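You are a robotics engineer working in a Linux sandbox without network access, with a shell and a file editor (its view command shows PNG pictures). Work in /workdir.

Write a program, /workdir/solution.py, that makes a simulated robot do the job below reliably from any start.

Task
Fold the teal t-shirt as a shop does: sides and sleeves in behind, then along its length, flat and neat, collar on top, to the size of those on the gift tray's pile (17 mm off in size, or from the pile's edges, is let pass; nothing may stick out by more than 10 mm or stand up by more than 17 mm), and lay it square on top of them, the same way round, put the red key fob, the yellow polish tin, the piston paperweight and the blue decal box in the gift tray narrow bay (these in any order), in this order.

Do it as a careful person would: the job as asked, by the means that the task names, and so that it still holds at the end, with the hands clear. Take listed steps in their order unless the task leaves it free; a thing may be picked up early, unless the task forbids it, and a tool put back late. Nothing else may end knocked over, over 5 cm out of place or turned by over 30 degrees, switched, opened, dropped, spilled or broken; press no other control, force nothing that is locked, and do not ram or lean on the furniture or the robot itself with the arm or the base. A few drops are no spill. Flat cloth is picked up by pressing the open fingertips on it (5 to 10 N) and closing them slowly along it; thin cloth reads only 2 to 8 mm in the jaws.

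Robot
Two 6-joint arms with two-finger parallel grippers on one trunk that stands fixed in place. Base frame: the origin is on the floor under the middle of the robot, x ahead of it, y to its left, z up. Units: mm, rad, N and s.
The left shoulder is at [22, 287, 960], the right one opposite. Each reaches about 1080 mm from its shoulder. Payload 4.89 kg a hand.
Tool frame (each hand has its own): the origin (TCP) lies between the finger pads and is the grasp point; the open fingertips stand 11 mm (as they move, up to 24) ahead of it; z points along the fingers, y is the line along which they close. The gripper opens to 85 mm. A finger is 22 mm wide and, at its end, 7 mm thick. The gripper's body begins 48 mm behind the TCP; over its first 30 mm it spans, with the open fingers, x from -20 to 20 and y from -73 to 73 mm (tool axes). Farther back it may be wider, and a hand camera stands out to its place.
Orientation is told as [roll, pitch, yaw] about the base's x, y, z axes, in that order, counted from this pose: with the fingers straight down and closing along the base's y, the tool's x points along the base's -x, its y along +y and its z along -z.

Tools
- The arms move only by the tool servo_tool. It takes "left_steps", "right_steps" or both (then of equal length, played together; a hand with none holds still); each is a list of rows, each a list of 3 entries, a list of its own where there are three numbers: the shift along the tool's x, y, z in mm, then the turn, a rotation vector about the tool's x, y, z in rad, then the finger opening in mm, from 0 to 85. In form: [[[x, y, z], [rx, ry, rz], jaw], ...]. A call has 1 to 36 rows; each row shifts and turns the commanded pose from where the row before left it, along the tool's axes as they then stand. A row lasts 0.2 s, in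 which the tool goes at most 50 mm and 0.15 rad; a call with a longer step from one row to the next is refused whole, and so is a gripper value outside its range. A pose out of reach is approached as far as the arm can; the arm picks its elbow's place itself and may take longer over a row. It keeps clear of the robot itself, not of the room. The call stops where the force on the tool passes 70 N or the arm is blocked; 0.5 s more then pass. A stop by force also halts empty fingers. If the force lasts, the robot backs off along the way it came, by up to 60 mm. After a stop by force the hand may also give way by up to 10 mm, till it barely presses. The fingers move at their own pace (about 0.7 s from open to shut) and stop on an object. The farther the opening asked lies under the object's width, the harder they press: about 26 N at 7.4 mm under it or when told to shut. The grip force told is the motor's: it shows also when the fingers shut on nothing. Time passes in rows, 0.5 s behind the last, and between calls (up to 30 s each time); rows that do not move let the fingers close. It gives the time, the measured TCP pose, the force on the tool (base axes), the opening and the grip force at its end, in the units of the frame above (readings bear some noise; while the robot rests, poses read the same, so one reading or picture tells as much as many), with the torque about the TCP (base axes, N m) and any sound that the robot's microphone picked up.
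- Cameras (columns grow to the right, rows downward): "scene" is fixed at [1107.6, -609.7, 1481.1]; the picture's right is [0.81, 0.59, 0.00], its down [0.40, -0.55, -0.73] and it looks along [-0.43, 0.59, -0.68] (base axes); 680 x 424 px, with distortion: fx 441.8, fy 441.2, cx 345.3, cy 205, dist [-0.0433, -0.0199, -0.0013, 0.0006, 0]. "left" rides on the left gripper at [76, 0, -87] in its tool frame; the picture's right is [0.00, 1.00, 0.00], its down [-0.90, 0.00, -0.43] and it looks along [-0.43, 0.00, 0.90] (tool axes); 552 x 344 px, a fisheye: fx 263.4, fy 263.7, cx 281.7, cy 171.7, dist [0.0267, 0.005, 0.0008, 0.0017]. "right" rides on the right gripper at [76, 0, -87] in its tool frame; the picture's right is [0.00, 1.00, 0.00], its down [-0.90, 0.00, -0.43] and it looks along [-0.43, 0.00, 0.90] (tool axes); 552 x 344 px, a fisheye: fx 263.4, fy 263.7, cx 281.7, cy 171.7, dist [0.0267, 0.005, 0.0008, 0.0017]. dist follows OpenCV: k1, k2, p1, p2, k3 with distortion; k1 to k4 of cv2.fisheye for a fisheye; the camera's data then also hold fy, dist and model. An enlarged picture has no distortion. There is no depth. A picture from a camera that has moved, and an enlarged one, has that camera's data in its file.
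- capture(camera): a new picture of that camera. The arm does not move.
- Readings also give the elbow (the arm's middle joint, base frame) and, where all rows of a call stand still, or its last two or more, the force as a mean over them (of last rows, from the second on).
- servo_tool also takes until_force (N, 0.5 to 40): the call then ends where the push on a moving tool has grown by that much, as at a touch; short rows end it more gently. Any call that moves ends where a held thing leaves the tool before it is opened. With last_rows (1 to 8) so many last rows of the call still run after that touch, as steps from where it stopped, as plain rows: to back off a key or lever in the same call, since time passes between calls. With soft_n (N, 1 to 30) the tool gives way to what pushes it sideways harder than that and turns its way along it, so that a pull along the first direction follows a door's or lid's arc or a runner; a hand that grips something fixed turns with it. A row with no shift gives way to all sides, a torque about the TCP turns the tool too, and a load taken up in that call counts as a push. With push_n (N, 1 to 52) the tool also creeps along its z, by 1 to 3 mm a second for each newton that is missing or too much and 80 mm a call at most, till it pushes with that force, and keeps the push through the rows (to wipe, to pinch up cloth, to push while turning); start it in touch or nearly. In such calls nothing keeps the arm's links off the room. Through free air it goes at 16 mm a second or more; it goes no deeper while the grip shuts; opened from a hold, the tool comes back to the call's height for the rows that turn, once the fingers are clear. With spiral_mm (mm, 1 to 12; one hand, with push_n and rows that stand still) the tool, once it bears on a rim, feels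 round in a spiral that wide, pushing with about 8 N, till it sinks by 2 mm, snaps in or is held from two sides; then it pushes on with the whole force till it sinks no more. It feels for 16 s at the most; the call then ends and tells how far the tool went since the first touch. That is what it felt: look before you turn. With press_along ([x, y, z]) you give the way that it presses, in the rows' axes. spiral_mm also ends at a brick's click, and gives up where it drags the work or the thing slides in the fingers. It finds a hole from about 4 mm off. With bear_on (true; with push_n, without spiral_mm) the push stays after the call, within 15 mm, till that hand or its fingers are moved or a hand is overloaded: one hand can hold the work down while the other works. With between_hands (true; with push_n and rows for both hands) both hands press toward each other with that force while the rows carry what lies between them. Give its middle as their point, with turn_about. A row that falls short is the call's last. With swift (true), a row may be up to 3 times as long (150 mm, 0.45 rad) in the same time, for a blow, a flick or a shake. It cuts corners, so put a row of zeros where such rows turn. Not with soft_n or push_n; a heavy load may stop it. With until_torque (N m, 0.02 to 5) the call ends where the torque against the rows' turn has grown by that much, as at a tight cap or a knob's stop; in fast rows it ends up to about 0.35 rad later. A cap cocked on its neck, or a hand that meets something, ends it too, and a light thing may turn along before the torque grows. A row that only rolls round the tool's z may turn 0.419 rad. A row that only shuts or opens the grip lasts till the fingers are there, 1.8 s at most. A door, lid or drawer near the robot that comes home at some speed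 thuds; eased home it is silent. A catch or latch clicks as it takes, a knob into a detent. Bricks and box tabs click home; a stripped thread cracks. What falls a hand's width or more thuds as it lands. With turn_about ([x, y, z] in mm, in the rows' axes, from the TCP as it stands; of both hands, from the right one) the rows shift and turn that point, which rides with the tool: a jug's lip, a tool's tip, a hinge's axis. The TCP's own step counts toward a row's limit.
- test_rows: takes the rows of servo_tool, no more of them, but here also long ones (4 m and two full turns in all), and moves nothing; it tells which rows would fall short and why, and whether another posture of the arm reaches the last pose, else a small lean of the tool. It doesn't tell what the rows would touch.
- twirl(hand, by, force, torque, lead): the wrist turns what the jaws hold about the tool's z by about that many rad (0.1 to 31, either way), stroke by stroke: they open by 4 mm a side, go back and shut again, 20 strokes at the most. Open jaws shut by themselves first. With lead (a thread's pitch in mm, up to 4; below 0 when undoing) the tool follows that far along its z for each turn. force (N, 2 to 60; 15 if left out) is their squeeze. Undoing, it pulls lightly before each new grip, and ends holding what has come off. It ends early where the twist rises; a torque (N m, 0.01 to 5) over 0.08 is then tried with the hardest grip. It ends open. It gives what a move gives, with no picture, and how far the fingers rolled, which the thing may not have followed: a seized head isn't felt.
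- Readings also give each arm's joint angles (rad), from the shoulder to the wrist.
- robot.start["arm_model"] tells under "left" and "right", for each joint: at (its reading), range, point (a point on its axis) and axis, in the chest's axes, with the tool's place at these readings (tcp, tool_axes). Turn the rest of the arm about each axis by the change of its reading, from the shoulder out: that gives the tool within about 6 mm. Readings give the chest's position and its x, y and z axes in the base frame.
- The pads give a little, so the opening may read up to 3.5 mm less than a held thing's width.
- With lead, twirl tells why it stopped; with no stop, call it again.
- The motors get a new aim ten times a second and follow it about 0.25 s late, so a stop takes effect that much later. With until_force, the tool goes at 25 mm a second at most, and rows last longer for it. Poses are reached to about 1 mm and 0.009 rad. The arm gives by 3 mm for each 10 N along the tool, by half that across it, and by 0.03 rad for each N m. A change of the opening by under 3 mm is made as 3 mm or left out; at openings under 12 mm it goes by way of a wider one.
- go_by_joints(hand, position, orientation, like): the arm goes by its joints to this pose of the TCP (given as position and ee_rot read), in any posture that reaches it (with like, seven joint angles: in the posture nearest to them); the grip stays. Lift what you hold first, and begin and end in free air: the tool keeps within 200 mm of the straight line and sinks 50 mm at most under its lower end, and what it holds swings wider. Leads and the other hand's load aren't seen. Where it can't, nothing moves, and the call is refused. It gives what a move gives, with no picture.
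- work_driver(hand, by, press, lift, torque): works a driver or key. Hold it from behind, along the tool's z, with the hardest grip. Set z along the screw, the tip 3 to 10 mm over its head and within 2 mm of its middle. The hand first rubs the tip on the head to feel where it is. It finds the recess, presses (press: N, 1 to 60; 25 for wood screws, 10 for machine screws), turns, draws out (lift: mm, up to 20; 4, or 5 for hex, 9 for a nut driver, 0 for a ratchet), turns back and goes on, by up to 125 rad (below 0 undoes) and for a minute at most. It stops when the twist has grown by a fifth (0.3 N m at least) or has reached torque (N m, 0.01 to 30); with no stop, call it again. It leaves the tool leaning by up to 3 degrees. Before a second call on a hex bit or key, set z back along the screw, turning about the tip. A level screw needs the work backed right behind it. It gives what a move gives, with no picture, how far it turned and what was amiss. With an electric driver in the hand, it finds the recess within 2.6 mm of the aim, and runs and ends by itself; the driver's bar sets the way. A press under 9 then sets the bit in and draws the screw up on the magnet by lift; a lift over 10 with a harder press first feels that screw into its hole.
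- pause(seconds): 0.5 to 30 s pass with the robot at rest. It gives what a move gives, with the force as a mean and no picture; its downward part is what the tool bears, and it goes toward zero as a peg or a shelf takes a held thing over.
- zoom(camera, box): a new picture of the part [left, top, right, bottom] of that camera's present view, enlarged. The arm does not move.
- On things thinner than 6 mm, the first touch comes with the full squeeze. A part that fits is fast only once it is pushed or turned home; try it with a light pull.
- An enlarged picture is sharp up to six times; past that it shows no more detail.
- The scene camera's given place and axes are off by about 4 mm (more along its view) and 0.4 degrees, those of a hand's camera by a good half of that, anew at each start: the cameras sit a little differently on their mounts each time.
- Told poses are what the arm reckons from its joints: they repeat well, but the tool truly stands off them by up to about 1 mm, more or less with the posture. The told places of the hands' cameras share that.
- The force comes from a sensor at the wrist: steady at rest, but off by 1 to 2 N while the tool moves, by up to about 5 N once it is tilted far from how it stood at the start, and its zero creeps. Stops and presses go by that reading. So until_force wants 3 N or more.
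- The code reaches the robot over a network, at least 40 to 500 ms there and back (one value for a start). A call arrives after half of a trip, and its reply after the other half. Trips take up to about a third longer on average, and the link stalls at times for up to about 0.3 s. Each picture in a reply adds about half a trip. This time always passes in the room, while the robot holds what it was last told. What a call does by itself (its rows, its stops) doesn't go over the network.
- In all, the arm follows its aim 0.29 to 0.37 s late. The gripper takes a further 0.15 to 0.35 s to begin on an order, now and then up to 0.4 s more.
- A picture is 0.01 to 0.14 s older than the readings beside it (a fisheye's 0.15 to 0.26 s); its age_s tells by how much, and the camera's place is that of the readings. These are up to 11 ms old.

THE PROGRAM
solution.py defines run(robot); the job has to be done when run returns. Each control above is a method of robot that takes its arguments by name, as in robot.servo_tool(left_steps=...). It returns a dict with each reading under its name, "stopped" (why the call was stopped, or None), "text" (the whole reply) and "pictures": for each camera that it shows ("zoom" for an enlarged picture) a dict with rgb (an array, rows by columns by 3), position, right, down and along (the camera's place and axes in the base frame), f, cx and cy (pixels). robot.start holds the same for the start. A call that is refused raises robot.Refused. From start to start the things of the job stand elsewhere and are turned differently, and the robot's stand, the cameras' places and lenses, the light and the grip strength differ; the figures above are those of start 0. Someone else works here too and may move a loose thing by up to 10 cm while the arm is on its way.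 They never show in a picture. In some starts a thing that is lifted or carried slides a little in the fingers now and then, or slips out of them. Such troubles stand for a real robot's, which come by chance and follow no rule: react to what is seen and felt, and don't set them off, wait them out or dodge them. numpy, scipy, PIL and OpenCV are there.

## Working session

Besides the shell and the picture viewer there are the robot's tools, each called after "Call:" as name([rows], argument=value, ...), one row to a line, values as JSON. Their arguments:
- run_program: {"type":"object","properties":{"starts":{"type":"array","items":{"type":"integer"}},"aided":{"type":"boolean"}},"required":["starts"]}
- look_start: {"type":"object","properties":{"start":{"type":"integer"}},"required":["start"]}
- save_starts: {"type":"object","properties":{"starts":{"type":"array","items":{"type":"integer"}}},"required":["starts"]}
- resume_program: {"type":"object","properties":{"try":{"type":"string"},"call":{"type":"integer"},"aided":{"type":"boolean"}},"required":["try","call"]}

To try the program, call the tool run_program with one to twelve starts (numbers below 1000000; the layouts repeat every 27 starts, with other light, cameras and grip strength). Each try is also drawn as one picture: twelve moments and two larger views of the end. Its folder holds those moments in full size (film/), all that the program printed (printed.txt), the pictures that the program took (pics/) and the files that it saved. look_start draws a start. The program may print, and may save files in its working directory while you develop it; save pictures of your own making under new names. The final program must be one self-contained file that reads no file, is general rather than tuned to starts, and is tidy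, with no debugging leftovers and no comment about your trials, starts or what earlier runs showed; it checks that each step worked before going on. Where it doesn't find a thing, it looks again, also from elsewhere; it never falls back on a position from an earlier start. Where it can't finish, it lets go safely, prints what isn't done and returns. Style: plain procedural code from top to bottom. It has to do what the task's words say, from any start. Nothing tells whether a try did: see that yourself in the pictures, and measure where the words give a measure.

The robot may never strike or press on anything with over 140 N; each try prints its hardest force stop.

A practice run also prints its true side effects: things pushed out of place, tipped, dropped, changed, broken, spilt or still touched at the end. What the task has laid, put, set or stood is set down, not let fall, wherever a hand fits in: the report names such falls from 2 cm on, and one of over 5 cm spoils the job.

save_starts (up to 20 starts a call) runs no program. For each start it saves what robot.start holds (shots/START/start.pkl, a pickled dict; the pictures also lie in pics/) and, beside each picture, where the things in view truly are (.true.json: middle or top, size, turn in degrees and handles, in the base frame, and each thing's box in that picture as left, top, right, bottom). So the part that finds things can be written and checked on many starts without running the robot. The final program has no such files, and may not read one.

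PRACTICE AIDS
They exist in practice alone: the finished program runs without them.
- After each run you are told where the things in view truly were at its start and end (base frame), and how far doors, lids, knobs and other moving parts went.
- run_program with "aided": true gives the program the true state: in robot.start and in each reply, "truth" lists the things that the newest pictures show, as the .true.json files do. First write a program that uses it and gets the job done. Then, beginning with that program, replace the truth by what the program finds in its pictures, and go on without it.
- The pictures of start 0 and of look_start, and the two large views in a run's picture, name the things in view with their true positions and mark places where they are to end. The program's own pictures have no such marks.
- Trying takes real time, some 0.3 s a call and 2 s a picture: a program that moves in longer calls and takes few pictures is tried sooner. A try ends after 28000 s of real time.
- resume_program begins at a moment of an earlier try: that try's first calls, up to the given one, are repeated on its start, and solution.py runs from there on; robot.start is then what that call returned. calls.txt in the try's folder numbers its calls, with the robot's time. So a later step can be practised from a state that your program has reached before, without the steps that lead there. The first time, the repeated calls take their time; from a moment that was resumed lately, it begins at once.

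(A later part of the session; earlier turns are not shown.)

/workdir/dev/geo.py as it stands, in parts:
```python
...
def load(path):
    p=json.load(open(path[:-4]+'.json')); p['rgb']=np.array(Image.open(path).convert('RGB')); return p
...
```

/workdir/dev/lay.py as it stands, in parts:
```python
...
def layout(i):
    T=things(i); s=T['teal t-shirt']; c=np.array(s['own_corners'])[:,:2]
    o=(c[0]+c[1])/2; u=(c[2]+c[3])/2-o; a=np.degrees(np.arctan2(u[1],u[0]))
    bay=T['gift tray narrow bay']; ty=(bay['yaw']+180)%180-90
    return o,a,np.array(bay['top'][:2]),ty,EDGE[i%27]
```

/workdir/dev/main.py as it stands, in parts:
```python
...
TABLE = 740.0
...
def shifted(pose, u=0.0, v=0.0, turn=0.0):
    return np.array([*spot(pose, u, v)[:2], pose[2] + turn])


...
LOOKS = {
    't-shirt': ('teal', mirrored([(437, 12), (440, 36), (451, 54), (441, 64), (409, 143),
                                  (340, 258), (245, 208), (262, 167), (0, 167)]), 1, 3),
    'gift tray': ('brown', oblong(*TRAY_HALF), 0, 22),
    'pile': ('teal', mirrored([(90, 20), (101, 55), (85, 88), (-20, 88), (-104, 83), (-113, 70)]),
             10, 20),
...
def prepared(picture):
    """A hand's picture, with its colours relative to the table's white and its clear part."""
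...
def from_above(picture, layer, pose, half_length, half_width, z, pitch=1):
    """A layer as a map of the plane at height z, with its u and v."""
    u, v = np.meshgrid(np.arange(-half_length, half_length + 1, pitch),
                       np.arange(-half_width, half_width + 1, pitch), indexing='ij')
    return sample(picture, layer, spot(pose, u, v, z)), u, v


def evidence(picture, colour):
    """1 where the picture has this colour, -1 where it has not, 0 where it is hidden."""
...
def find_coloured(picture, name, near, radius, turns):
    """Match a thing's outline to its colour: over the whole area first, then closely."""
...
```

```bash
cd /workdir/dev; sed -n 295,505p main.py
```

```text
    for turn in turns:
        inside = np.zeros((2 * half + 1, 2 * half + 1), np.uint8)
        corners = spot((0, 0, turn), *outline.T)[:, 1::-1] / pitch + half
        cv2.fillPoly(inside, [np.int32(np.round(corners * 16))], 1, shift=4)
        inner = inside - cv2.erode(inside, np.ones((7, 7)))
        outer = cv2.dilate(inside, np.ones((7, 7))) - inside
        match = cv2.matchTemplate(view, np.float32(inner / inner.sum() - outer / outer.sum()),
                                  cv2.TM_CCORR)
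        i, j = np.unravel_index(match.argmax(), match.shape)
        if match[i, j] > best:
            best, guess = match[i, j], shifted(near, u[i + half, 0], v[0, j + half], turn)

    points, normals = rim(outline, max(2, size / 50))
    depths = np.array([0.7, 2, 3.5, 5, 7]) * pitch / 3

    def contrast(pose):
        edge, out = spot(pose, *points.T), spot((0, 0, pose[2]), *normals.T)
        facing = ((picture['position'] - edge) * out).sum(axis=1) > 0
        edge[:, 2] = TABLE + np.where(facing, low, high)
        band = np.multiply.outer(depths, out)
        return sample(picture, layer, edge - band) - sample(picture, layer, edge + band)

    simplex = guess + np.vstack([np.zeros(3), np.diag([pitch, pitch, 60 * pitch / size])])
    pose = optimize.minimize(lambda pose: -contrast(pose).mean(), guess, method='Nelder-Mead',
                             options={'initial_simplex': simplex, 'xatol': 0.1}).x
    return pose, contrast(pose)[-2].mean() / 2


def find_grey(picture, name, near, radius):
    """Find a round grey thing by the sharp circle of its plain top."""
    _, outline, _, high = LOOKS[name]
    size = int(outline.max())
    span = int(radius) + size + 8
    view, u, v = from_above(picture, picture['colour'], near, span, span, TABLE + high)
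    clear = from_above(picture, picture['clear'], near, span, span, TABLE + high)[0]
    slope_u, slope_v = np.gradient(cv2.GaussianBlur(np.log(view.mean(axis=2) + 0.05), (0, 0), 1.0))
    ring = np.zeros(u.shape)
    for cos, sin, _ in map(heading, range(0, 360, 10)):
        crossing = np.abs(slope_u * cos + slope_v * sin) - np.abs(slope_v * cos - slope_u * sin)
        ring += np.roll(np.clip(crossing / 0.02, -1, 1), (-round(size * cos), -round(size * sin)),
                        axis=(0, 1)) / 36
    grey = (np.ptp(view, axis=2) < 0.25 * view.max(axis=2)) & (view.mean(axis=2) > 0.4)
    ring *= ndimage.uniform_filter(np.float32(grey) * clear, int(1.4 * size)) > 0.95
    ring *= np.maximum(np.abs(u), np.abs(v)) <= radius
    best = np.unravel_index(ring.argmax(), ring.shape)
    return shifted(near, u[best], v[best]), ring[best]


def find(picture, name, near, radius, turn=None):
    """A thing's pose within radius (and turn) of the pose near, or None if it is not seen."""
    colour, outline = LOOKS[name][:2]
    if colour == 'grey':
        pose, match = find_grey(picture, name, near, radius)
        return pose if match > 0.42 else None
    if turn is not None:
        turns = np.arange(-turn, turn + 1, 3)
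    else:
        turns = np.arange(-90, 90, 10) if len(outline) == 4 else [0]
    pose, match = find_coloured(picture, name, near, radius, turns)
    return pose if match > 0.66 else None


def search(hand, name, near, radius, turn, places):
    """Look for a thing from one place after another; gives its pose and the picture."""
    for place in places:
        picture = look(hand, place, hand_axes())
        pose = find(picture, name, near, radius, turn)
        if pose is not None:
            return pose, picture
    raise Trouble(f'the {name} is not to be found')


def table_edge(picture, shirt):
    """The x of the table's near edge, in front of the shirt."""
    centre = (shirt[0] - 60, shirt[1], 0)
    view, u, _ = from_above(picture, picture['colour'].min(axis=2), centre, 140, 200, TABLE)
    pale = ndimage.minimum_filter1d(view > 0.6, 5, axis=0)
    return centre[0] + np.median(u[pale.argmax(axis=0), 0]) - 2


def cloth_from_above(picture, pose, half_length, half_width, z):
    """The largest teal patch about a pose as a mask, with its u and v."""
    view, u, v = from_above(picture, evidence(picture, 'teal'), pose, half_length, half_width, z)
    patches, count = ndimage.label(ndimage.binary_opening(view > 0, iterations=2))
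    if not count:
        raise Trouble('the t-shirt is not where it was laid')
    largest = np.bincount(patches[patches > 0]).argmax()
    return ndimage.binary_fill_holes(patches == largest), u, v


def see_tray(tray):
    """The poses of the tray and of its pile, seen from straight before the tray."""
    for _ in range(3):
        places = [spot(tray, u, 0, TABLE + z) for u, z in ((-110, 300), (-190, 360), (-150, 400))]
        seen, picture = search('right', 'gift tray', tray, 130, 18, places)
        pile = find(picture, 'pile', shifted(seen, 43), 30, 3)
        if pile is not None and np.linalg.norm(seen[:2] - tray[:2]) < 30:
            return seen, np.array([*pile[:2], seen[2]])
        tray = seen
    raise Trouble('the pile in the tray is not to be found')


# ---------------------------------------------------------------- folding

def pinch(grips, thickness):
    """Press both hands' open fingertips on the cloth, and shut them along it."""
    for press in (0.7, 1.5, 2.2):
        move_surely({hand: (p + UP * 50, axes, jaw) for hand, (p, axes, jaw) in grips.items()},
                    dict({hand: (grips[hand][0] + UP * (thickness + 5),) for hand in HANDS},
                         step=25))
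        for hand in HANDS:
            feel_down(hand, thickness + 13)
        move_surely(nudged(-UP * press), nudged(-UP * press, jaw=0))
        if holds_cloth():
            return
        move_surely(dict({hand: (None, None, grips[hand][2]) for hand in HANDS}, rows=3))
    raise Trouble('the fingers get no hold of the t-shirt')


def holds_cloth():
    return all(reading(hand, 'finger_gap') > 1.6 for hand in HANDS)


def carry_cloth(*stops):
    move_surely(*stops)
    if not holds_cloth():
        raise Trouble('the t-shirt slipped out of the fingers')


def side_grips(shirt, height=2):
    """Aims at the shirt's shoulder and hem, on the line of its right side fold."""
    line = np.subtract(SIDE_GRIP['left'], SIDE_GRIP['right'])
    yaw = shirt[2] + np.degrees(np.arctan2(line[1], line[0]))
    return {hand: tips_at(spot(shirt, *SIDE_GRIP[hand], TABLE + height),
                          hand_axes(yaw, SIDE_TILT[hand]), SIDE_JAW) for hand in HANDS}


def side_grip_margin(shirt):
    return min(min(spare_reach(grips) - 15, arm_gap(grips) - 35)
               for grips in (side_grips(shirt), side_grips(shirt, 60)))


def plan_drag(shirt, tray, edge):
    """The poses of a hand that drags the flat shirt by its hem until both hands can grip it."""
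    press = (50, -20)
    path = [shifted(shirt, *press)]
    while len(path) < 70 and side_grip_margin(shirt) < 20:
        room = local(tray, spot(shirt, *LOOKS['t-shirt'][1].T))[1].min() - TRAY_HALF[1]
        step = np.array([np.clip(edge + 26 - spot(shirt, *SIDE_GRIP['right'])[0], -4, 0),
                         -4 if room > 12 else 0, 0])
        if np.abs(step).max() < 1:
            break
        lever = spot(path[-1]) - spot(shirt, 240)
        step[2] = np.degrees(np.cross(lever, step)[2] / (165 ** 2 + lever @ lever))
        path.append(path[-1] + step)
        shirt = shifted(path[-1], -press[0], -press[1])
    return path, shirt


def see_shirt(near, radius):
    places = [spot((*near[:2], 0), u, v, TABLE + z)
              for u, v, z in ((70, 0, 340), (20, 60, 400), (120, -50, 380))]
    return search('left', 't-shirt', near, radius, 33, places)


def bring_in_reach(shirt, tray, edge):
    """Slide the flat shirt to where both hands reach it, and give its pose there."""
    for _ in range(3):
        path, end = plan_drag(shirt, tray, edge)
        if len(path) < 4 or (side_grip_margin(shirt) > 8 and state.get('dragged')):
            break
        axes = hand_axes(shirt[2])
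        move_surely({'left': tips_at(spot(path[0], z=TABLE + 60), axes, OPEN)},
                    {'left': tips_at(spot(path[0], z=TABLE + 9), axes, OPEN), 'step': 25})
        feel_down('left', 15)
        z = aim['left'][0][2]
        move_surely(*[{'left': (spot(pose, z=z), hand_axes(pose[2]))} for pose in path[::-3][::-1]])
        move_surely(nudged(UP * 40, ['left']))
        shirt, _ = see_shirt(end, 130)
        state['dragged'] = True
    if side_grip_margin(shirt) < -12:
        raise Trouble('the t-shirt cannot be brought within reach of both hands')
    return shirt


def crease_grips(crease, z, pitch=0.0, twist=0.0, jaw=0):
    """Aims on the crease, the hands leaning toward each other.

    Pitch swings the fingers forward.  Twist (0 to 1) rolls the hands inward, which keeps the
    hanging side folds from spreading.
    """
    swing = Rotation.from_euler('ZY', [crease[2], -pitch], degrees=True).as_matrix()
    return {hand: tips_at(spot(crease, 0, (CREASE_GRIP - 4 * twist) * SIDE[hand], z),
                          swing @ hand_axes(-90 * SIDE[hand], 27 + 9 * twist), jaw)
            for hand in HANDS}


def fold_sides(shirt, tray, edge):
    """Hang the shirt from its right fold line, and lay it down in an S.

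    The left side lands first and the front is laid back over it; the right side hangs from the
    fingers and ends behind too.  Gives the pose of the crease that is to come.
    """
    move_surely({'left': (spot(shirt, 300, -60, TABLE + 210), hand_axes(shirt[2], 38), SIDE_JAW),
                 'right': (np.array([560, -50, TABLE + 210]), hand_axes(shirt[2], 42), SIDE_JAW)})
    pinch(side_grips(shirt), 2)
    tray_corner = spot(tray, -TRAY_HALF[0], TRAY_HALF[1])
    turning = (min(edge + 15, 630), max(375, tray_corner[1] + 230), 10)
    apart = np.linalg.norm(np.subtract(SIDE_GRIP['left'], SIDE_GRIP['right'])) + 1

    def held(u, left, right, rolls, **pace):
```

```bash
cd /workdir/dev; cat e10.py; cat lib.py
```

```text
import os
from scipy import ndimage as ndi
HS=('left','right'); UP=np.array([0,0,1.]); SG={'left':1,'right':-1}
def on(o,a,u,v): return o+unit(a)*u+unit(a+90)*v
def v3(xy,z=0): return np.array([xy[0],xy[1],z],float)
GR={'left':(404,-99),'right':(24,-88)}; T={'left':38,'right':42}
PR=(50,-20)
def skew(): return np.degrees(np.arctan2(GR['left'][1]-GR['right'][1],GR['left'][0]-GR['right'][0]))
def grips(o,a,g=40,z=2): return {h:(tool(v3(on(o,a,*GR[h]),TABLE+z),ori(a+skew(),T[h]),g),ori(a+skew(),T[h])) for h in HS}
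def margin(w): return min(slack('left',*w['left'][:2])-15,slack('right',*w['right'][:2])-15,clearance(w['left'],w['right'])-35)
def plan_drag(o,a,E,B,ty):
    P=on(o,a,*PR); path=[]
    for k in range(70):
        if min(margin(grips(o,a)),margin(grips(o,a,z=60)))>20: break
        room=min((on(o,a,u,v)-B)@unit(ty+90)-140 for u,v in((0,-167),(340,-258)))
        d=np.array([np.clip(E+26-on(o,a,*GR['right'])[0],-4,0),-4 if room>12 else 0])
        if np.abs(d).max()<1: break
        r=P-on(o,a,240,0); a+=np.degrees((r[0]*d[1]-r[1]*d[0])/(165**2+r@r)); P=P+d; o=on(P,a,-PR[0],-PR[1]); path.append((P,a))
    return path,o,a
def pinch(W,g,z0=2,hover=60,deeper=0.7,out=0):
    both([{h:(W[h][0]+UP*hover-W[h][1][:,2]*out,W[h][1],g) for h in HS},dict({h:(W[h][0]+UP*(z0+5),) for h in HS},step=25)],step=48)
    for h in HS:
        go(h,W[h][0]-UP*8,step=4,until_force=4); log('touch',h,S['r'][h+'_position'],round(S['r'][h+'_position'][2]-W[h][0][2],1))
    play({h:[[S[h][0]-UP*deeper,S[h][1],g],[S[h][0]-UP*deeper,S[h][1],0]] for h in HS},tol=13); show('shut',HS)
def top_view(pic,z,c,b,hu,hv):
    U,V=np.meshgrid(np.arange(-hu,hu+1.),np.arange(-hv,hv+1.),indexing='ij')
    P=v3(c,z)+U[...,None]*v3(unit(b))+V[...,None]*v3(unit(b+90)); uv=project(pic,P).astype(np.float32)
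    return cv2.remap(pic['rgb'],uv[...,0],uv[...,1],cv2.INTER_LINEAR)
def teal(im):
    r,g,b=np.moveaxis(im.astype(float),-1,0)
    return (np.minimum(g,b)-r>0.22*np.maximum(g,b)+4)&(g>0.66*b)
def see_strip(M,b,TOP):
    pic=snap('left')
    if S.get('mock'): return M,b
    m=teal(top_view(pic,752,M,b,300,150)); lab,_=ndi.label(ndi.binary_opening(m,iterations=2)); m=ndi.binary_fill_holes(lab==np.bincount(lab[lab>0]).argmax())
    us=np.arange(-40,181,10); lo=np.array([np.argmax(m[u+300]) for u in us])-150.5; hi=150.5-np.array([np.argmax(m[u+300,::-1]) for u in us])
    k,c=np.polyfit(us,(lo+hi)/2,1); mid=int(150+c+k*220)
    top=np.mean([np.nonzero(q.any(1))[0].max()-300 for q in(m[:,:mid],m[:,mid:])])
    w=lambda u:int(m[u+300].sum())
    log('seen: c',round(c,1),'k',round(np.degrees(k),1),'top',top,'widths',[w(int(top)-451+u) for u in(40,100,160,215,270,330,380,410)])
    u=top-TOP; S['W']=w(int(u)+60)
    return on(M,b,u,c+k*u),b+np.degrees(k)
def main(robot):
    k=S.get('mock') or int(os.getcwd().split('start')[-1]); log('start',k); o,u,v=shirt_frame(); a=deg(u)
    bay=truth('gift tray narrow bay'); B=np.array(bay['top'][:2]); ty=(bay['yaw']+180)%180-90
    E={0:641,3:641,20:690}.get(k%27,592)
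    VL,VR,HL,HR,TOP=88,88,192,162,224
    g2,VG,V0,tw,inw=76,50,27,8,3
    dragin,press={1:(0,0),5:(0,0),8:(0,0),11:(0,1),14:(0,1),16:(0,1),18:(1,0),19:(1,0),21:(1,0),23:(1,1),24:(1,1),26:(1,1)}[k]
    HL+=8*dragin; HR+=8*dragin
    GR['left']=(406,-VL); GR['right']=(24,-VR); drag2=1
    g=40; H={'left':HL,'right':HR}
    LOOK=dict(left=([720,380,1080],ori(0,0),85),right=([740,-110,1040],ori(0,0),85),step=48)
    both([LOOK]); snap('left'); snap('right'); go('right',[690,-340,980],step=48); snap('right')
    path,o2,a2=plan_drag(o,a,E,B,ty); log('drag',len(path),'pred',o2.round(),round(a2,1))
    h='left'
    if len(path)>2:
        touch(h,on(o,a,*PR),ori(a,0),85); z=S[h][0][2]
        play({h:[[v3(P,z),ori(b,0),85] for P,b in path[::-1][::3][::-1]]})
        via(h,[S[h][0]+[0,0,40],dict(p=LOOK['left'][0],R=ori(0,0),step=48)])
        snap('left'); o,a=o2,a2
    both([dict(left=(v3(on(o,a,300,-60),950),ori(a,38),g),right=([560,-50,950],ori(a,42),g),step=48)])
    pinch(grips(o,a,g=g),g)
    ytray=(B-47*unit(ty)+140*unit(ty+90))[1]
    D=np.linalg.norm(np.subtract(GR['left'],GR['right']))+1; b=10.0; e=unit(b); n=unit(b+90); A=np.array([min(E+15,630),max(375,ytray+230)])
    def pose(sl,zl,sr,zr,dx=0,rl=0,rr=0,**kw):
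        q=v3(A+n*sr+e*dx,TABLE+zr); d=v3(n*(sl-sr),zl-zr); d+=v3(e)*np.sqrt(D*D-d@d); w={}
        for h,P,r in(('left',q+d,rl),('right',q,rr)):
            R=Rot.from_rotvec(d/D*np.radians(r)).as_matrix()@ori(deg(d),T[h]+np.degrees(np.arcsin(d[2]/D))); w[h]=(tool(P,R),R)
        return dict(w,**kw)
    both([dict({h:(S[h][0]+[-5,10,50],) for h in HS},step=17),pose(-140,220,-140,220,-60,-5,22),pose(-180,365,-180,365,-70,-5,22),pose(-180,365,-180,365,-70,-5,22,n=14)]); show('hang',HS)
    both([pose(-175,345,-175,345,-50,-5,24,n=2)]+([pose(-130,HL+70,-130,HR+82,-15,-10,30,step=18),pose(-50,HL,-50,HR,0,-10,33,step=18)] if dragin else [pose(-80,HL+66,-80,HR+78,-10,-10,33,step=18)])+[pose(0,HL,0,HR,0,-10,33,step=18),
          pose(-20,HL-18,-20,HR-18,0,-8,33,n=2),pose(54-HL,54,54-HR,54,0,8,22,step=15),pose(15-HL,15,15-HR,15,0,14,18,step=15),pose(-15-HL,10,-15-HR,10,0,14,18,step=10)]); show('down',HS)
    bs=b-1-np.degrees((HL-HR)/D)-skew(); M=on(A+n*(-37-HR),bs,451-TOP-36,95)
    def RR(h,b,pitch,f=0): return Rot.from_euler('ZY',[b,-pitch],degrees=True).as_matrix()@ori(-90*SG[h],V0+tw*f)
    def cross(M,b): return {h:(tool(v3(on(M,b,0,VG*SG[h]),TABLE+2),RR(h,b,0),g2),RR(h,b,0)) for h in HS}
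    d=0
    while slack('right',cross(M-unit(bs)*d,bs)['right'][0]+UP*50,RR('right',bs,0))<24: d+=5
    log('pull',d,'Mx-E',round((M-unit(bs)*d)[0]-E))
    if drag2 and d: both([dict({h:(S[h][0]-v3(unit(bs))*d-v3(n)*5,) for h in HS},step=14)]); M=M-unit(bs)*d; d=0
    N=v3(n); sr=np.sin(np.radians(16))
    both([dict({h:(S[h][0]-N*11+UP*13*sr,None,26) for h in HS},n=1),dict({h:(None,None,26) for h in HS},n=2),dict({h:(S[h][0]-N*16-v3(e)*20+UP*60,) for h in HS},n=3),
          dict(left=(v3(on(M,bs,0,0),1060),ori(bs,0),85),right=([560,-200,1000],ori(0,0),85),step=48)])
    M,bs=see_strip(M,bs,TOP); h='left'
    if d:
        touch(h,on(M,bs,-60,0),ori(bs,0),85,z=748); go(h,S[h][0]-v3(unit(bs))*d,step=14); M=M-unit(bs)*d
        via(h,[S[h][0]+[0,0,40],dict(p=v3(M,1060),step=48)]); M,bs=see_strip(M,bs,TOP)
    S['W']=S.get('W',176); log('strip',truth('teal t-shirt',S['r']))
    if press:
        Rp=ori(bs-90,0); pts=[dict(p=v3(M,900),R=Rp,step=48)]
        for sg in(1,-1):
            for u in(55,76,97,139)[::sg]:
                P=on(M,bs,u,sg*(S['W']/2-12-u*.05)); pts+=[dict(p=tool(v3(P,772),Rp,85),step=40),dict(p=tool(v3(P,741.5),Rp,85),n=2),dict(n=2),dict(p=tool(v3(P,772),Rp,85),n=1),dict(n=1)]
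        via('left',pts+[dict(p=v3(M,1060),R=ori(bs,0),step=48)]); M,bs=see_strip(M,bs,TOP); log('pressed',truth('teal t-shirt',S['r']) if S.get('mock') else truth('teal t-shirt',robot.capture(camera='left')))
    def tp(c,z,b,pitch,f=1,**kw): return dict({h:(v3(on(c,b,0,(VG+.5-inw*f)*SG[h]),z)-RR(h,b,pitch,f)[:,2]*24,RR(h,b,pitch,f)) for h in HS},**kw)
    both([dict(left=(v3(on(M,bs,-40,130),930),RR('left',bs,0),g2),right=(v3(on(M,bs,-80,-170),930),RR('right',bs,0),g2),step=48)])
    pinch(cross(M,bs),g2,z0=14,hover=45)
    pc=B+198*unit(ty); pu=unit(ty); Z=765
    both([tp(M-[2,2],790,bs,3,.3,step=14),tp(M-[15,15],880,bs,15,step=20),tp(M-[40,40],1010,bs,30,step=25),dict(n=2)]); show('up',HS)
    at_=lambda p,z,pitch,**kw: tp(pc+pu*p,Z+z,ty,pitch,**kw)
    Lh=TOP+3-g2/2; pe=-103+(g2-50)*.4; p0=pe+Lh+22; log('p0',p0)
    both([at_(p0,Lh+34,60,step=32),dict(n=6)]); zoom_at(v3(pc,880),120)
    both([at_(p0,Lh+12,60,n=2),at_(p0-100,Lh-80,57,step=16),at_(pe+30,34,52,f=.2,step=16),at_(pe,18,50,f=0,step=10)]); show('laid',HS)
    upf=v3(pu)*np.cos(np.radians(50))+UP*np.sin(np.radians(50)); q={h:S[h][0]+upf*9 for h in HS}
    both([dict({h:(q[h],None,30) for h in HS},n=1),dict(n=2),dict({h:(q[h]-v3(pu)*(10+g2/2)+UP*(5+g2*.3),) for h in HS},n=4),dict({h:(q[h]-v3(pu)*80+UP*150,) for h in HS},step=40),
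          dict(left=([600,400,1000],ori(-30,10),85),right=(v3(pc-pu*25,980),ori(ty+180,-32),85),step=48)])
    r=robot.capture(camera='right'); log('final',truth('teal t-shirt',r),'pile',pc.round(),ty); h='right'; S['strict']=False
    pn=unit(ty+90); Rp=ori(ty+180,-32)
    pts=[]
    for u,v in((-100,-36),(-100,36),(-70,20),(-70,-20),(-35,-30),(-35,30),(0,15),(0,-15),(35,-30),(35,30),(60,0)):
        P=pc+pu*u+pn*v; pts+=[dict(p=tool(v3(P,812),Rp,70),jaw=70,step=40),dict(p=tool(v3(P,770 if u<-80 else 774),Rp,70),n=3),dict(n=1),dict(p=tool(v3(P,812),Rp,70),n=1),dict(n=1)]
    via(h,pts+[dict(p=v3(pc-pu*100,900),jaw=85)],step=48)
    via(h,[dict(p=v3(pc-pu*100-pn*100,960),R=ori(ty+90,0)),dict(p=v3(pc-pn*180-pu*10,855),R=ori(ty+75,58))],step=48); snap(h)
    via(h,[dict(p=v3(pc-pu*100-pn*100,960),R=ori(ty+90,0)),dict(p=v3(pc-pu*25,980),R=ori(ty+180,-32))],step=48)
    r=robot.capture(camera='right'); log('patted',truth('teal t-shirt',r),'pile',pc.round(),ty)
import numpy as np, cv2, pickle, time
from scipy.spatial.transform import Rotation as Rot
DOWN=np.diag([-1.0,1.0,-1.0])
TABLE=740.0
S={}
class Short(Exception): pass
def rot_of(rpy): return Rot.from_euler('xyz',rpy).as_matrix()@DOWN
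def ori(yaw=0.0,tilt=0.0,roll=0.0):
    """yaw about z (deg), tilt: fingers lean toward the yaw direction"""
    return Rot.from_euler('ZYX',[yaw,-tilt,roll],degrees=True).as_matrix()@DOWN
def init(robot):
    S['robot']=robot; S['r']=robot.start
    for h in('left','right'):
        S[h]=[np.array(robot.start[h+'_position'],float),rot_of(robot.start[h+'_ee_rot']),min(85.0,round(robot.start[h+'_finger_gap']))]
        if robot.start[h+'_finger_force']>5: S[h][2]=0
def sync(h):
    r=S['r']; S[h][0]=np.array(r[h+'_position'],float); S[h][1]=rot_of(r[h+'_ee_rot'])
def show(tag,hs=('left',)):
    r=S['r']
    for h in hs:
        log(tag,h,'t',r['t'],'p',r[h+'_position'],'cmd',np.round(S[h][0],1).tolist(),'F',r[h+'_contact_force'],'gap',r[h+'_finger_gap'],r[h+'_finger_force'],'stop',r['stopped'])
def rows_of(h,poses):
    p,R,j=S[h]; rows=[]
    for q,Q,k in poses:
        rows.append([(R.T@(q-p)).tolist(),Rot.from_matrix(R.T@Q).as_rotvec().tolist(),float(k)]); p,R=q,Q
    return rows
def seg(a,p=None,R=None,jaw=None,step=40,n=None):
    p0,R0,j0=a
    p=p0 if p is None else np.array(p,float); R=R0 if R is None else R; jaw=j0 if jaw is None else jaw
    rv=Rot.from_matrix(R0.T@R).as_rotvec()
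    if n is None: n=max(1,int(np.ceil(np.linalg.norm(p-p0)/step)),int(np.ceil(np.linalg.norm(rv)/0.14)))
    return [[p0+(p-p0)*i/n,R0@Rot.from_rotvec(rv*i/n).as_matrix(),j0+(jaw-j0)*i/n] for i in range(1,n+1)]
def play(paths,tol=8,**kw):
    n=max(len(v) for v in paths.values())
    paths={h:list(v)+[v[-1]]*(n-len(v)) for h,v in paths.items()}
    for i in range(0,n,36):
        args={h+'_steps':rows_of(h,v[i:i+36]) for h,v in paths.items()}
        S['r']=r=S['robot'].servo_tool(**args,**kw)
        for h,v in paths.items(): S[h]=list(v[i:i+36][-1])
        off={h:round(float(np.linalg.norm(np.array(r[h+'_position'])-S[h][0])),1) for h in paths}
        if not r['stopped'] and max(off.values())>tol and not kw.get('push_n'):
            log('SHORT',off,r['text'].split('chest axes')[-1][60:])
            for h in paths: sync(h)
            if S.get('strict',True): raise Short()
        if r['stopped']:
            if 'as much as was asked' not in r['stopped']: log('STOP',r['stopped'][:140])
            for h in paths: sync(h)
            break
    return S['r']
def go(h,p=None,R=None,jaw=None,step=40,n=None,**kw):
    return play({h:seg(S[h],p,R,jaw,step,n)},**kw)
def via(h,pts,step=30,**kw):
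    path=[]; a=S[h]
    for w in pts:
        if not isinstance(w,dict): w=dict(p=w)
        w=dict(dict(step=step),**w)
        path+=seg(a,**w); a=path[-1]
    return play({h:path},**kw)
def snap(cam='scene'):
    return S['robot'].capture(camera=cam)['pictures'][cam]
def project(pic,P):
    P=np.asarray(P,float); d=P-np.asarray(pic['position'])
    x,y,z=d@np.asarray(pic['right']),d@np.asarray(pic['down']),d@np.asarray(pic['along'])
    zz=np.maximum(z,1e-6); a,b=x/zz,y/zz
    k=pic.get('dist')
    if k is not None and pic.get('model')=='fisheye':
        r=np.hypot(x,y)+1e-9; th=np.arctan2(r,z); t2=th*th
        td=th*(1+t2*(k[0]+t2*(k[1]+t2*(k[2]+t2*k[3]))))
        a,b=x/r*td,y/r*td
    elif k is not None:
        r2=np.minimum(a*a+b*b,1.6); s=1+r2*(k[0]+r2*(k[1]+r2*k[4]))
        a,b=a*s+2*k[2]*a*b+k[3]*(r2+2*a*a),b*s+k[2]*(r2+2*b*b)+2*k[3]*a*b
    return np.stack([pic['f']*a+pic['cx'],pic.get('fy',pic['f'])*b+pic['cy']],-1)
def zoom_at(P,half=110):
    if 'scene' not in S: S['scene']=S['robot'].start.get('pictures',{}).get('scene') or snap()
    u,v=project(S['scene'],P)
    hv=half*424/680
    u=np.clip(u,half,680-half); v=np.clip(v,hv,424-hv)
    return S['robot'].zoom(camera='scene',box=[int(u-half),int(v-hv),int(u+half),int(v+hv)])['pictures']['zoom']
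def tip(g): return 24.2-57+np.sqrt(57**2-(g/2-5)**2)+0.9*g/85
def truth(name,r=None):
    r=r or S['robot'].start
    t=r['truth']; t=t['things'] if isinstance(t,dict) else t
    for k in t:
        if k['name']==name: return k
def shirt_frame(r=None):
    c=np.array(truth('teal t-shirt',r)['own_corners'])[:,:2]
    o=(c[0]+c[1])/2; u=(c[2]+c[3])/2-o; u/=np.linalg.norm(u)
    return o,u,np.array([-u[1],u[0]])
def deg(u): return np.degrees(np.arctan2(u[1],u[0]))
def at(xy,R,g,z):
    """TCP such that the fingertips' lowest edge is at xy,z"""
    zt=R[:,2]; xt=R[:,0]
    p=np.array([xy[0],xy[1],z])-zt*tip(g)
    p[2]+=9*abs(xt[2])
    return p
def touch(h,xy,R,g,z=TABLE+2,f=4,hover=60):
    via(h,[dict(p=at(xy,R,g,z+hover),R=R,jaw=g),dict(p=at(xy,R,g,z+7),step=25)],step=48)
    go(h,at(xy,R,g,z-8),step=4,until_force=f); show('touch',[h]); log('   expected',at(xy,R,g,z).round(1))
def which():
    p=S['robot'].start['left_position']
    return min(STARTS,key=lambda k:np.linalg.norm(np.array(STARTS[k])-p))
def slack(h,p,R):
    sg=1 if h=='left' else -1
    z=R[:,2]; w=np.asarray(p,float)-242*z-np.array([60,420*sg,960])
    a=np.arctan2(w[1],w[0])+sg*np.arcsin(134/np.hypot(w[0],w[1]))
    f=np.array([np.cos(a),np.sin(a),0]); n=np.array([-f[1],f[0],0])
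    k=np.cross(z,n); k/=np.linalg.norm(k)
    d=np.array([w@f-100*(k@f),w[2]-100*k[2]])
    return 817-np.linalg.norm(d)
def links(h,p,R):
    sg=1 if h=='left' else -1
    p=np.asarray(p,float); z=R[:,2]; B=np.array([60,420*sg,960.]); W=p-242*z; w=W-B
    a=np.arctan2(w[1],w[0])+sg*np.arcsin(134/np.hypot(w[0],w[1]))
    f=np.array([np.cos(a),np.sin(a),0]); n=np.array([-f[1],f[0],0]); up=np.array([0,0,1.])
    k=np.cross(z,n); k/=np.linalg.norm(k); m=-sg*n
    d=np.array([w@f-100*(k@f),w[2]-100*k[2]]); L=min(np.linalg.norm(d),816.9)
    t=np.arctan2(d[1],d[0])+np.arccos((425**2+L*L-392**2)/(2*425*L))
    E=B+425*(np.cos(t)*f+np.sin(t)*up); W1=B+d[0]*f+d[1]*up
    x=R[:,0]
    return [(B+138*m,E+138*m,50),(E+27*m,E+147*m,55),(E+7*m,W1+7*m,38),(W1-13*m,W1+127*m,40),(W-110*k,W+10*k,40),
            (W-20*z,p-95*z,42),(p-95*z,p+15*z,22),(p-120*z,p+80*x-90*z,24),(p-110*z,p-50*x-105*z,28)]
def segdist(a,b,c,d):
    t=np.linspace(0,1,24)[:,None]; P=a+t*(b-a); e=d-c
    s=np.clip((P-c)@e/(e@e),0,1)[:,None]
    return np.linalg.norm(P-c-s*e,axis=1).min()
def clearance(l,r,which=False):
    A=links('left',*l[:2]); Bq=links('right',*r[:2])
    v=min((segdist(a,b,c,d)-r1-r2,i,j) for i,(a,b,r1) in enumerate(A) for j,(c,d,r2) in enumerate(Bq))
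    return v if which else v[0]
LOG=open('log.txt','w')
def log(*a): print(*a,file=LOG,flush=True)
def both(pts,step=30,**kw):
    """pts: list of dict(left=(p,R,jaw),right=(p,R,jaw),n=..)"""
    paths={'left':[],'right':[]}; a={h:S[h] for h in paths}
    for w in pts:
        n=w.get('n') or max(len(seg(a[h],*w.get(h,()),step=w.get('step',step))) for h in paths)
        for h in paths:
            paths[h]+=seg(a[h],*w.get(h,()),n=n); a[h]=paths[h][-1]
    log('slack',{h:round(min(slack(h,q[0],q[1]) for q in paths[h])) for h in paths},'clear',round(min(clearance(l,r) for l,r in zip(paths['left'],paths['right']))))
    return play(paths,**kw)
def tool(tipp,R,g=0):
    p=np.array(tipp,float)-R[:,2]*tip(g); p[2]+=9*abs(R[2,0]); return p
def test(seq):
    args={h+'_steps':rows_of(h,[[np.array(w[h][0],float),w[h][1],S[h][2]] for w in seq]) for h in seq[0]}
    return S['robot'].test_rows(**args)
def unit(a): return np.array([np.cos(np.radians(a)),np.sin(np.radians(a))])
def now_truth():
    for c in ('scene','left'):
        r=S['robot'].capture(camera=c)
        if truth('teal t-shirt',r): log({k:v for k,v in truth('teal t-shirt',r).items() if k in('centre','top_z','own_corners','neck')}); return r
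def run(robot):
    init(robot)
    try: main(robot)
    except Short: log('aborted'); snap()
STARTS= {3: [553.4, 89.6, 986.5], 108: [539.4, 152.5, 1003.7], 54: [547.8, 244.8, 982.2], 162: [577.1, 205.9, 1029.3], 23: [573.5, 178.0, 1037.6], 243: [544.3, 134.3, 1060.8], 8: [679.8, 270.9, 1062.4], 5: [533.7, 171.3, 1060.2], 17: [625.3, 185.0, 993.1], 26: [541.9, 142.1, 1075.2], 27: [630.0, 178.7, 1023.5], 21: [542.1, 145.3, 1035.3], 189: [593.6, 178.3, 1023.2], 9: [618.4, 193.1, 1074.7], 2: [551.0, 101.5, 1077.8], 81: [584.4, 242.3, 984.1], 11: [610.1, 256.4, 990.3], 25: [539.3, 154.4, 1048.4], 13: [558.9, 50.7, 1068.9], 6: [701.1, 329.8, 982.2], 14: [528.8, 183.2, 1060.1], 19: [554.4, 83.1, 1038.6], 270: [602.2, 245.1, 1065.6], 24: [582.0, 146.3, 1056.3], 7: [543.5, 138.0, 1061.5], 0: [541.6, 144.7, 1069.1], 297: [528.3, 188.9, 1065.9], 22: [560.9, 218.8, 1026.3], 20: [579.1, 125.2, 1059.6], 10: [547.6, 118.0, 1062.2], 18: [602.3, 94.5, 1068.3], 15: [616.5, 160.2, 1009.8], 216: [539.9, 151.3, 988.2], 12: [548.4, 112.1, 1005.1], 16: [671.0, 172.9, 1003.0], 4: [544.9, 130.2, 1018.5], 135: [686.4, 241.0, 996.1], 1: [548.4, 116.6, 1006.7]}
```

```bash
cd /workdir/dev; cat > ovs.py <<'EOF'
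import glob,sys
from geo import load; from lay import layout,things
from main import *
ims=[]
for d in sorted(glob.glob('../runs/016_start*'))[:int(sys.argv[1])]:
    k=int(d.split('start')[1]); o,a,B,ty,E=layout(k)
    L=sorted(glob.glob(d+'/pics/*_left.png'))
    pl=prepared(load(L[1]))
    s,ms=find_coloured(pl,'t-shirt',(650,380,0),260,np.arange(-33,34,3))
    c=shifted(s,225)
    v,u,w=from_above(pl,pl['rgb'],c,250,285,TABLE+2)
    e=from_above(pl,evidence(pl,'teal'),c,250,285,TABLE+2)[0]
    v=np.ascontiguousarray(v); e=np.dstack([np.uint8(127+127*e)]*3)
    pts=np.int32(np.round((LOOKS['t-shirt'][1]+[-225+250,285])[:,::-1]))
    for im in(v,e): cv2.polylines(im,[pts],True,(255,0,0),1)
    ims.append(np.vstack([v[::-1,::-1],e[::-1,::-1]])); print(k,ms,pl.get('age_s'))
cv2.imwrite('o.png',np.hstack(ims)[...,::-1])
EOF
python3 ovs.py 3
```

```text
1 0.541195 0.162
11 0.7131916 0.198
14 0.7094842 0.226
```

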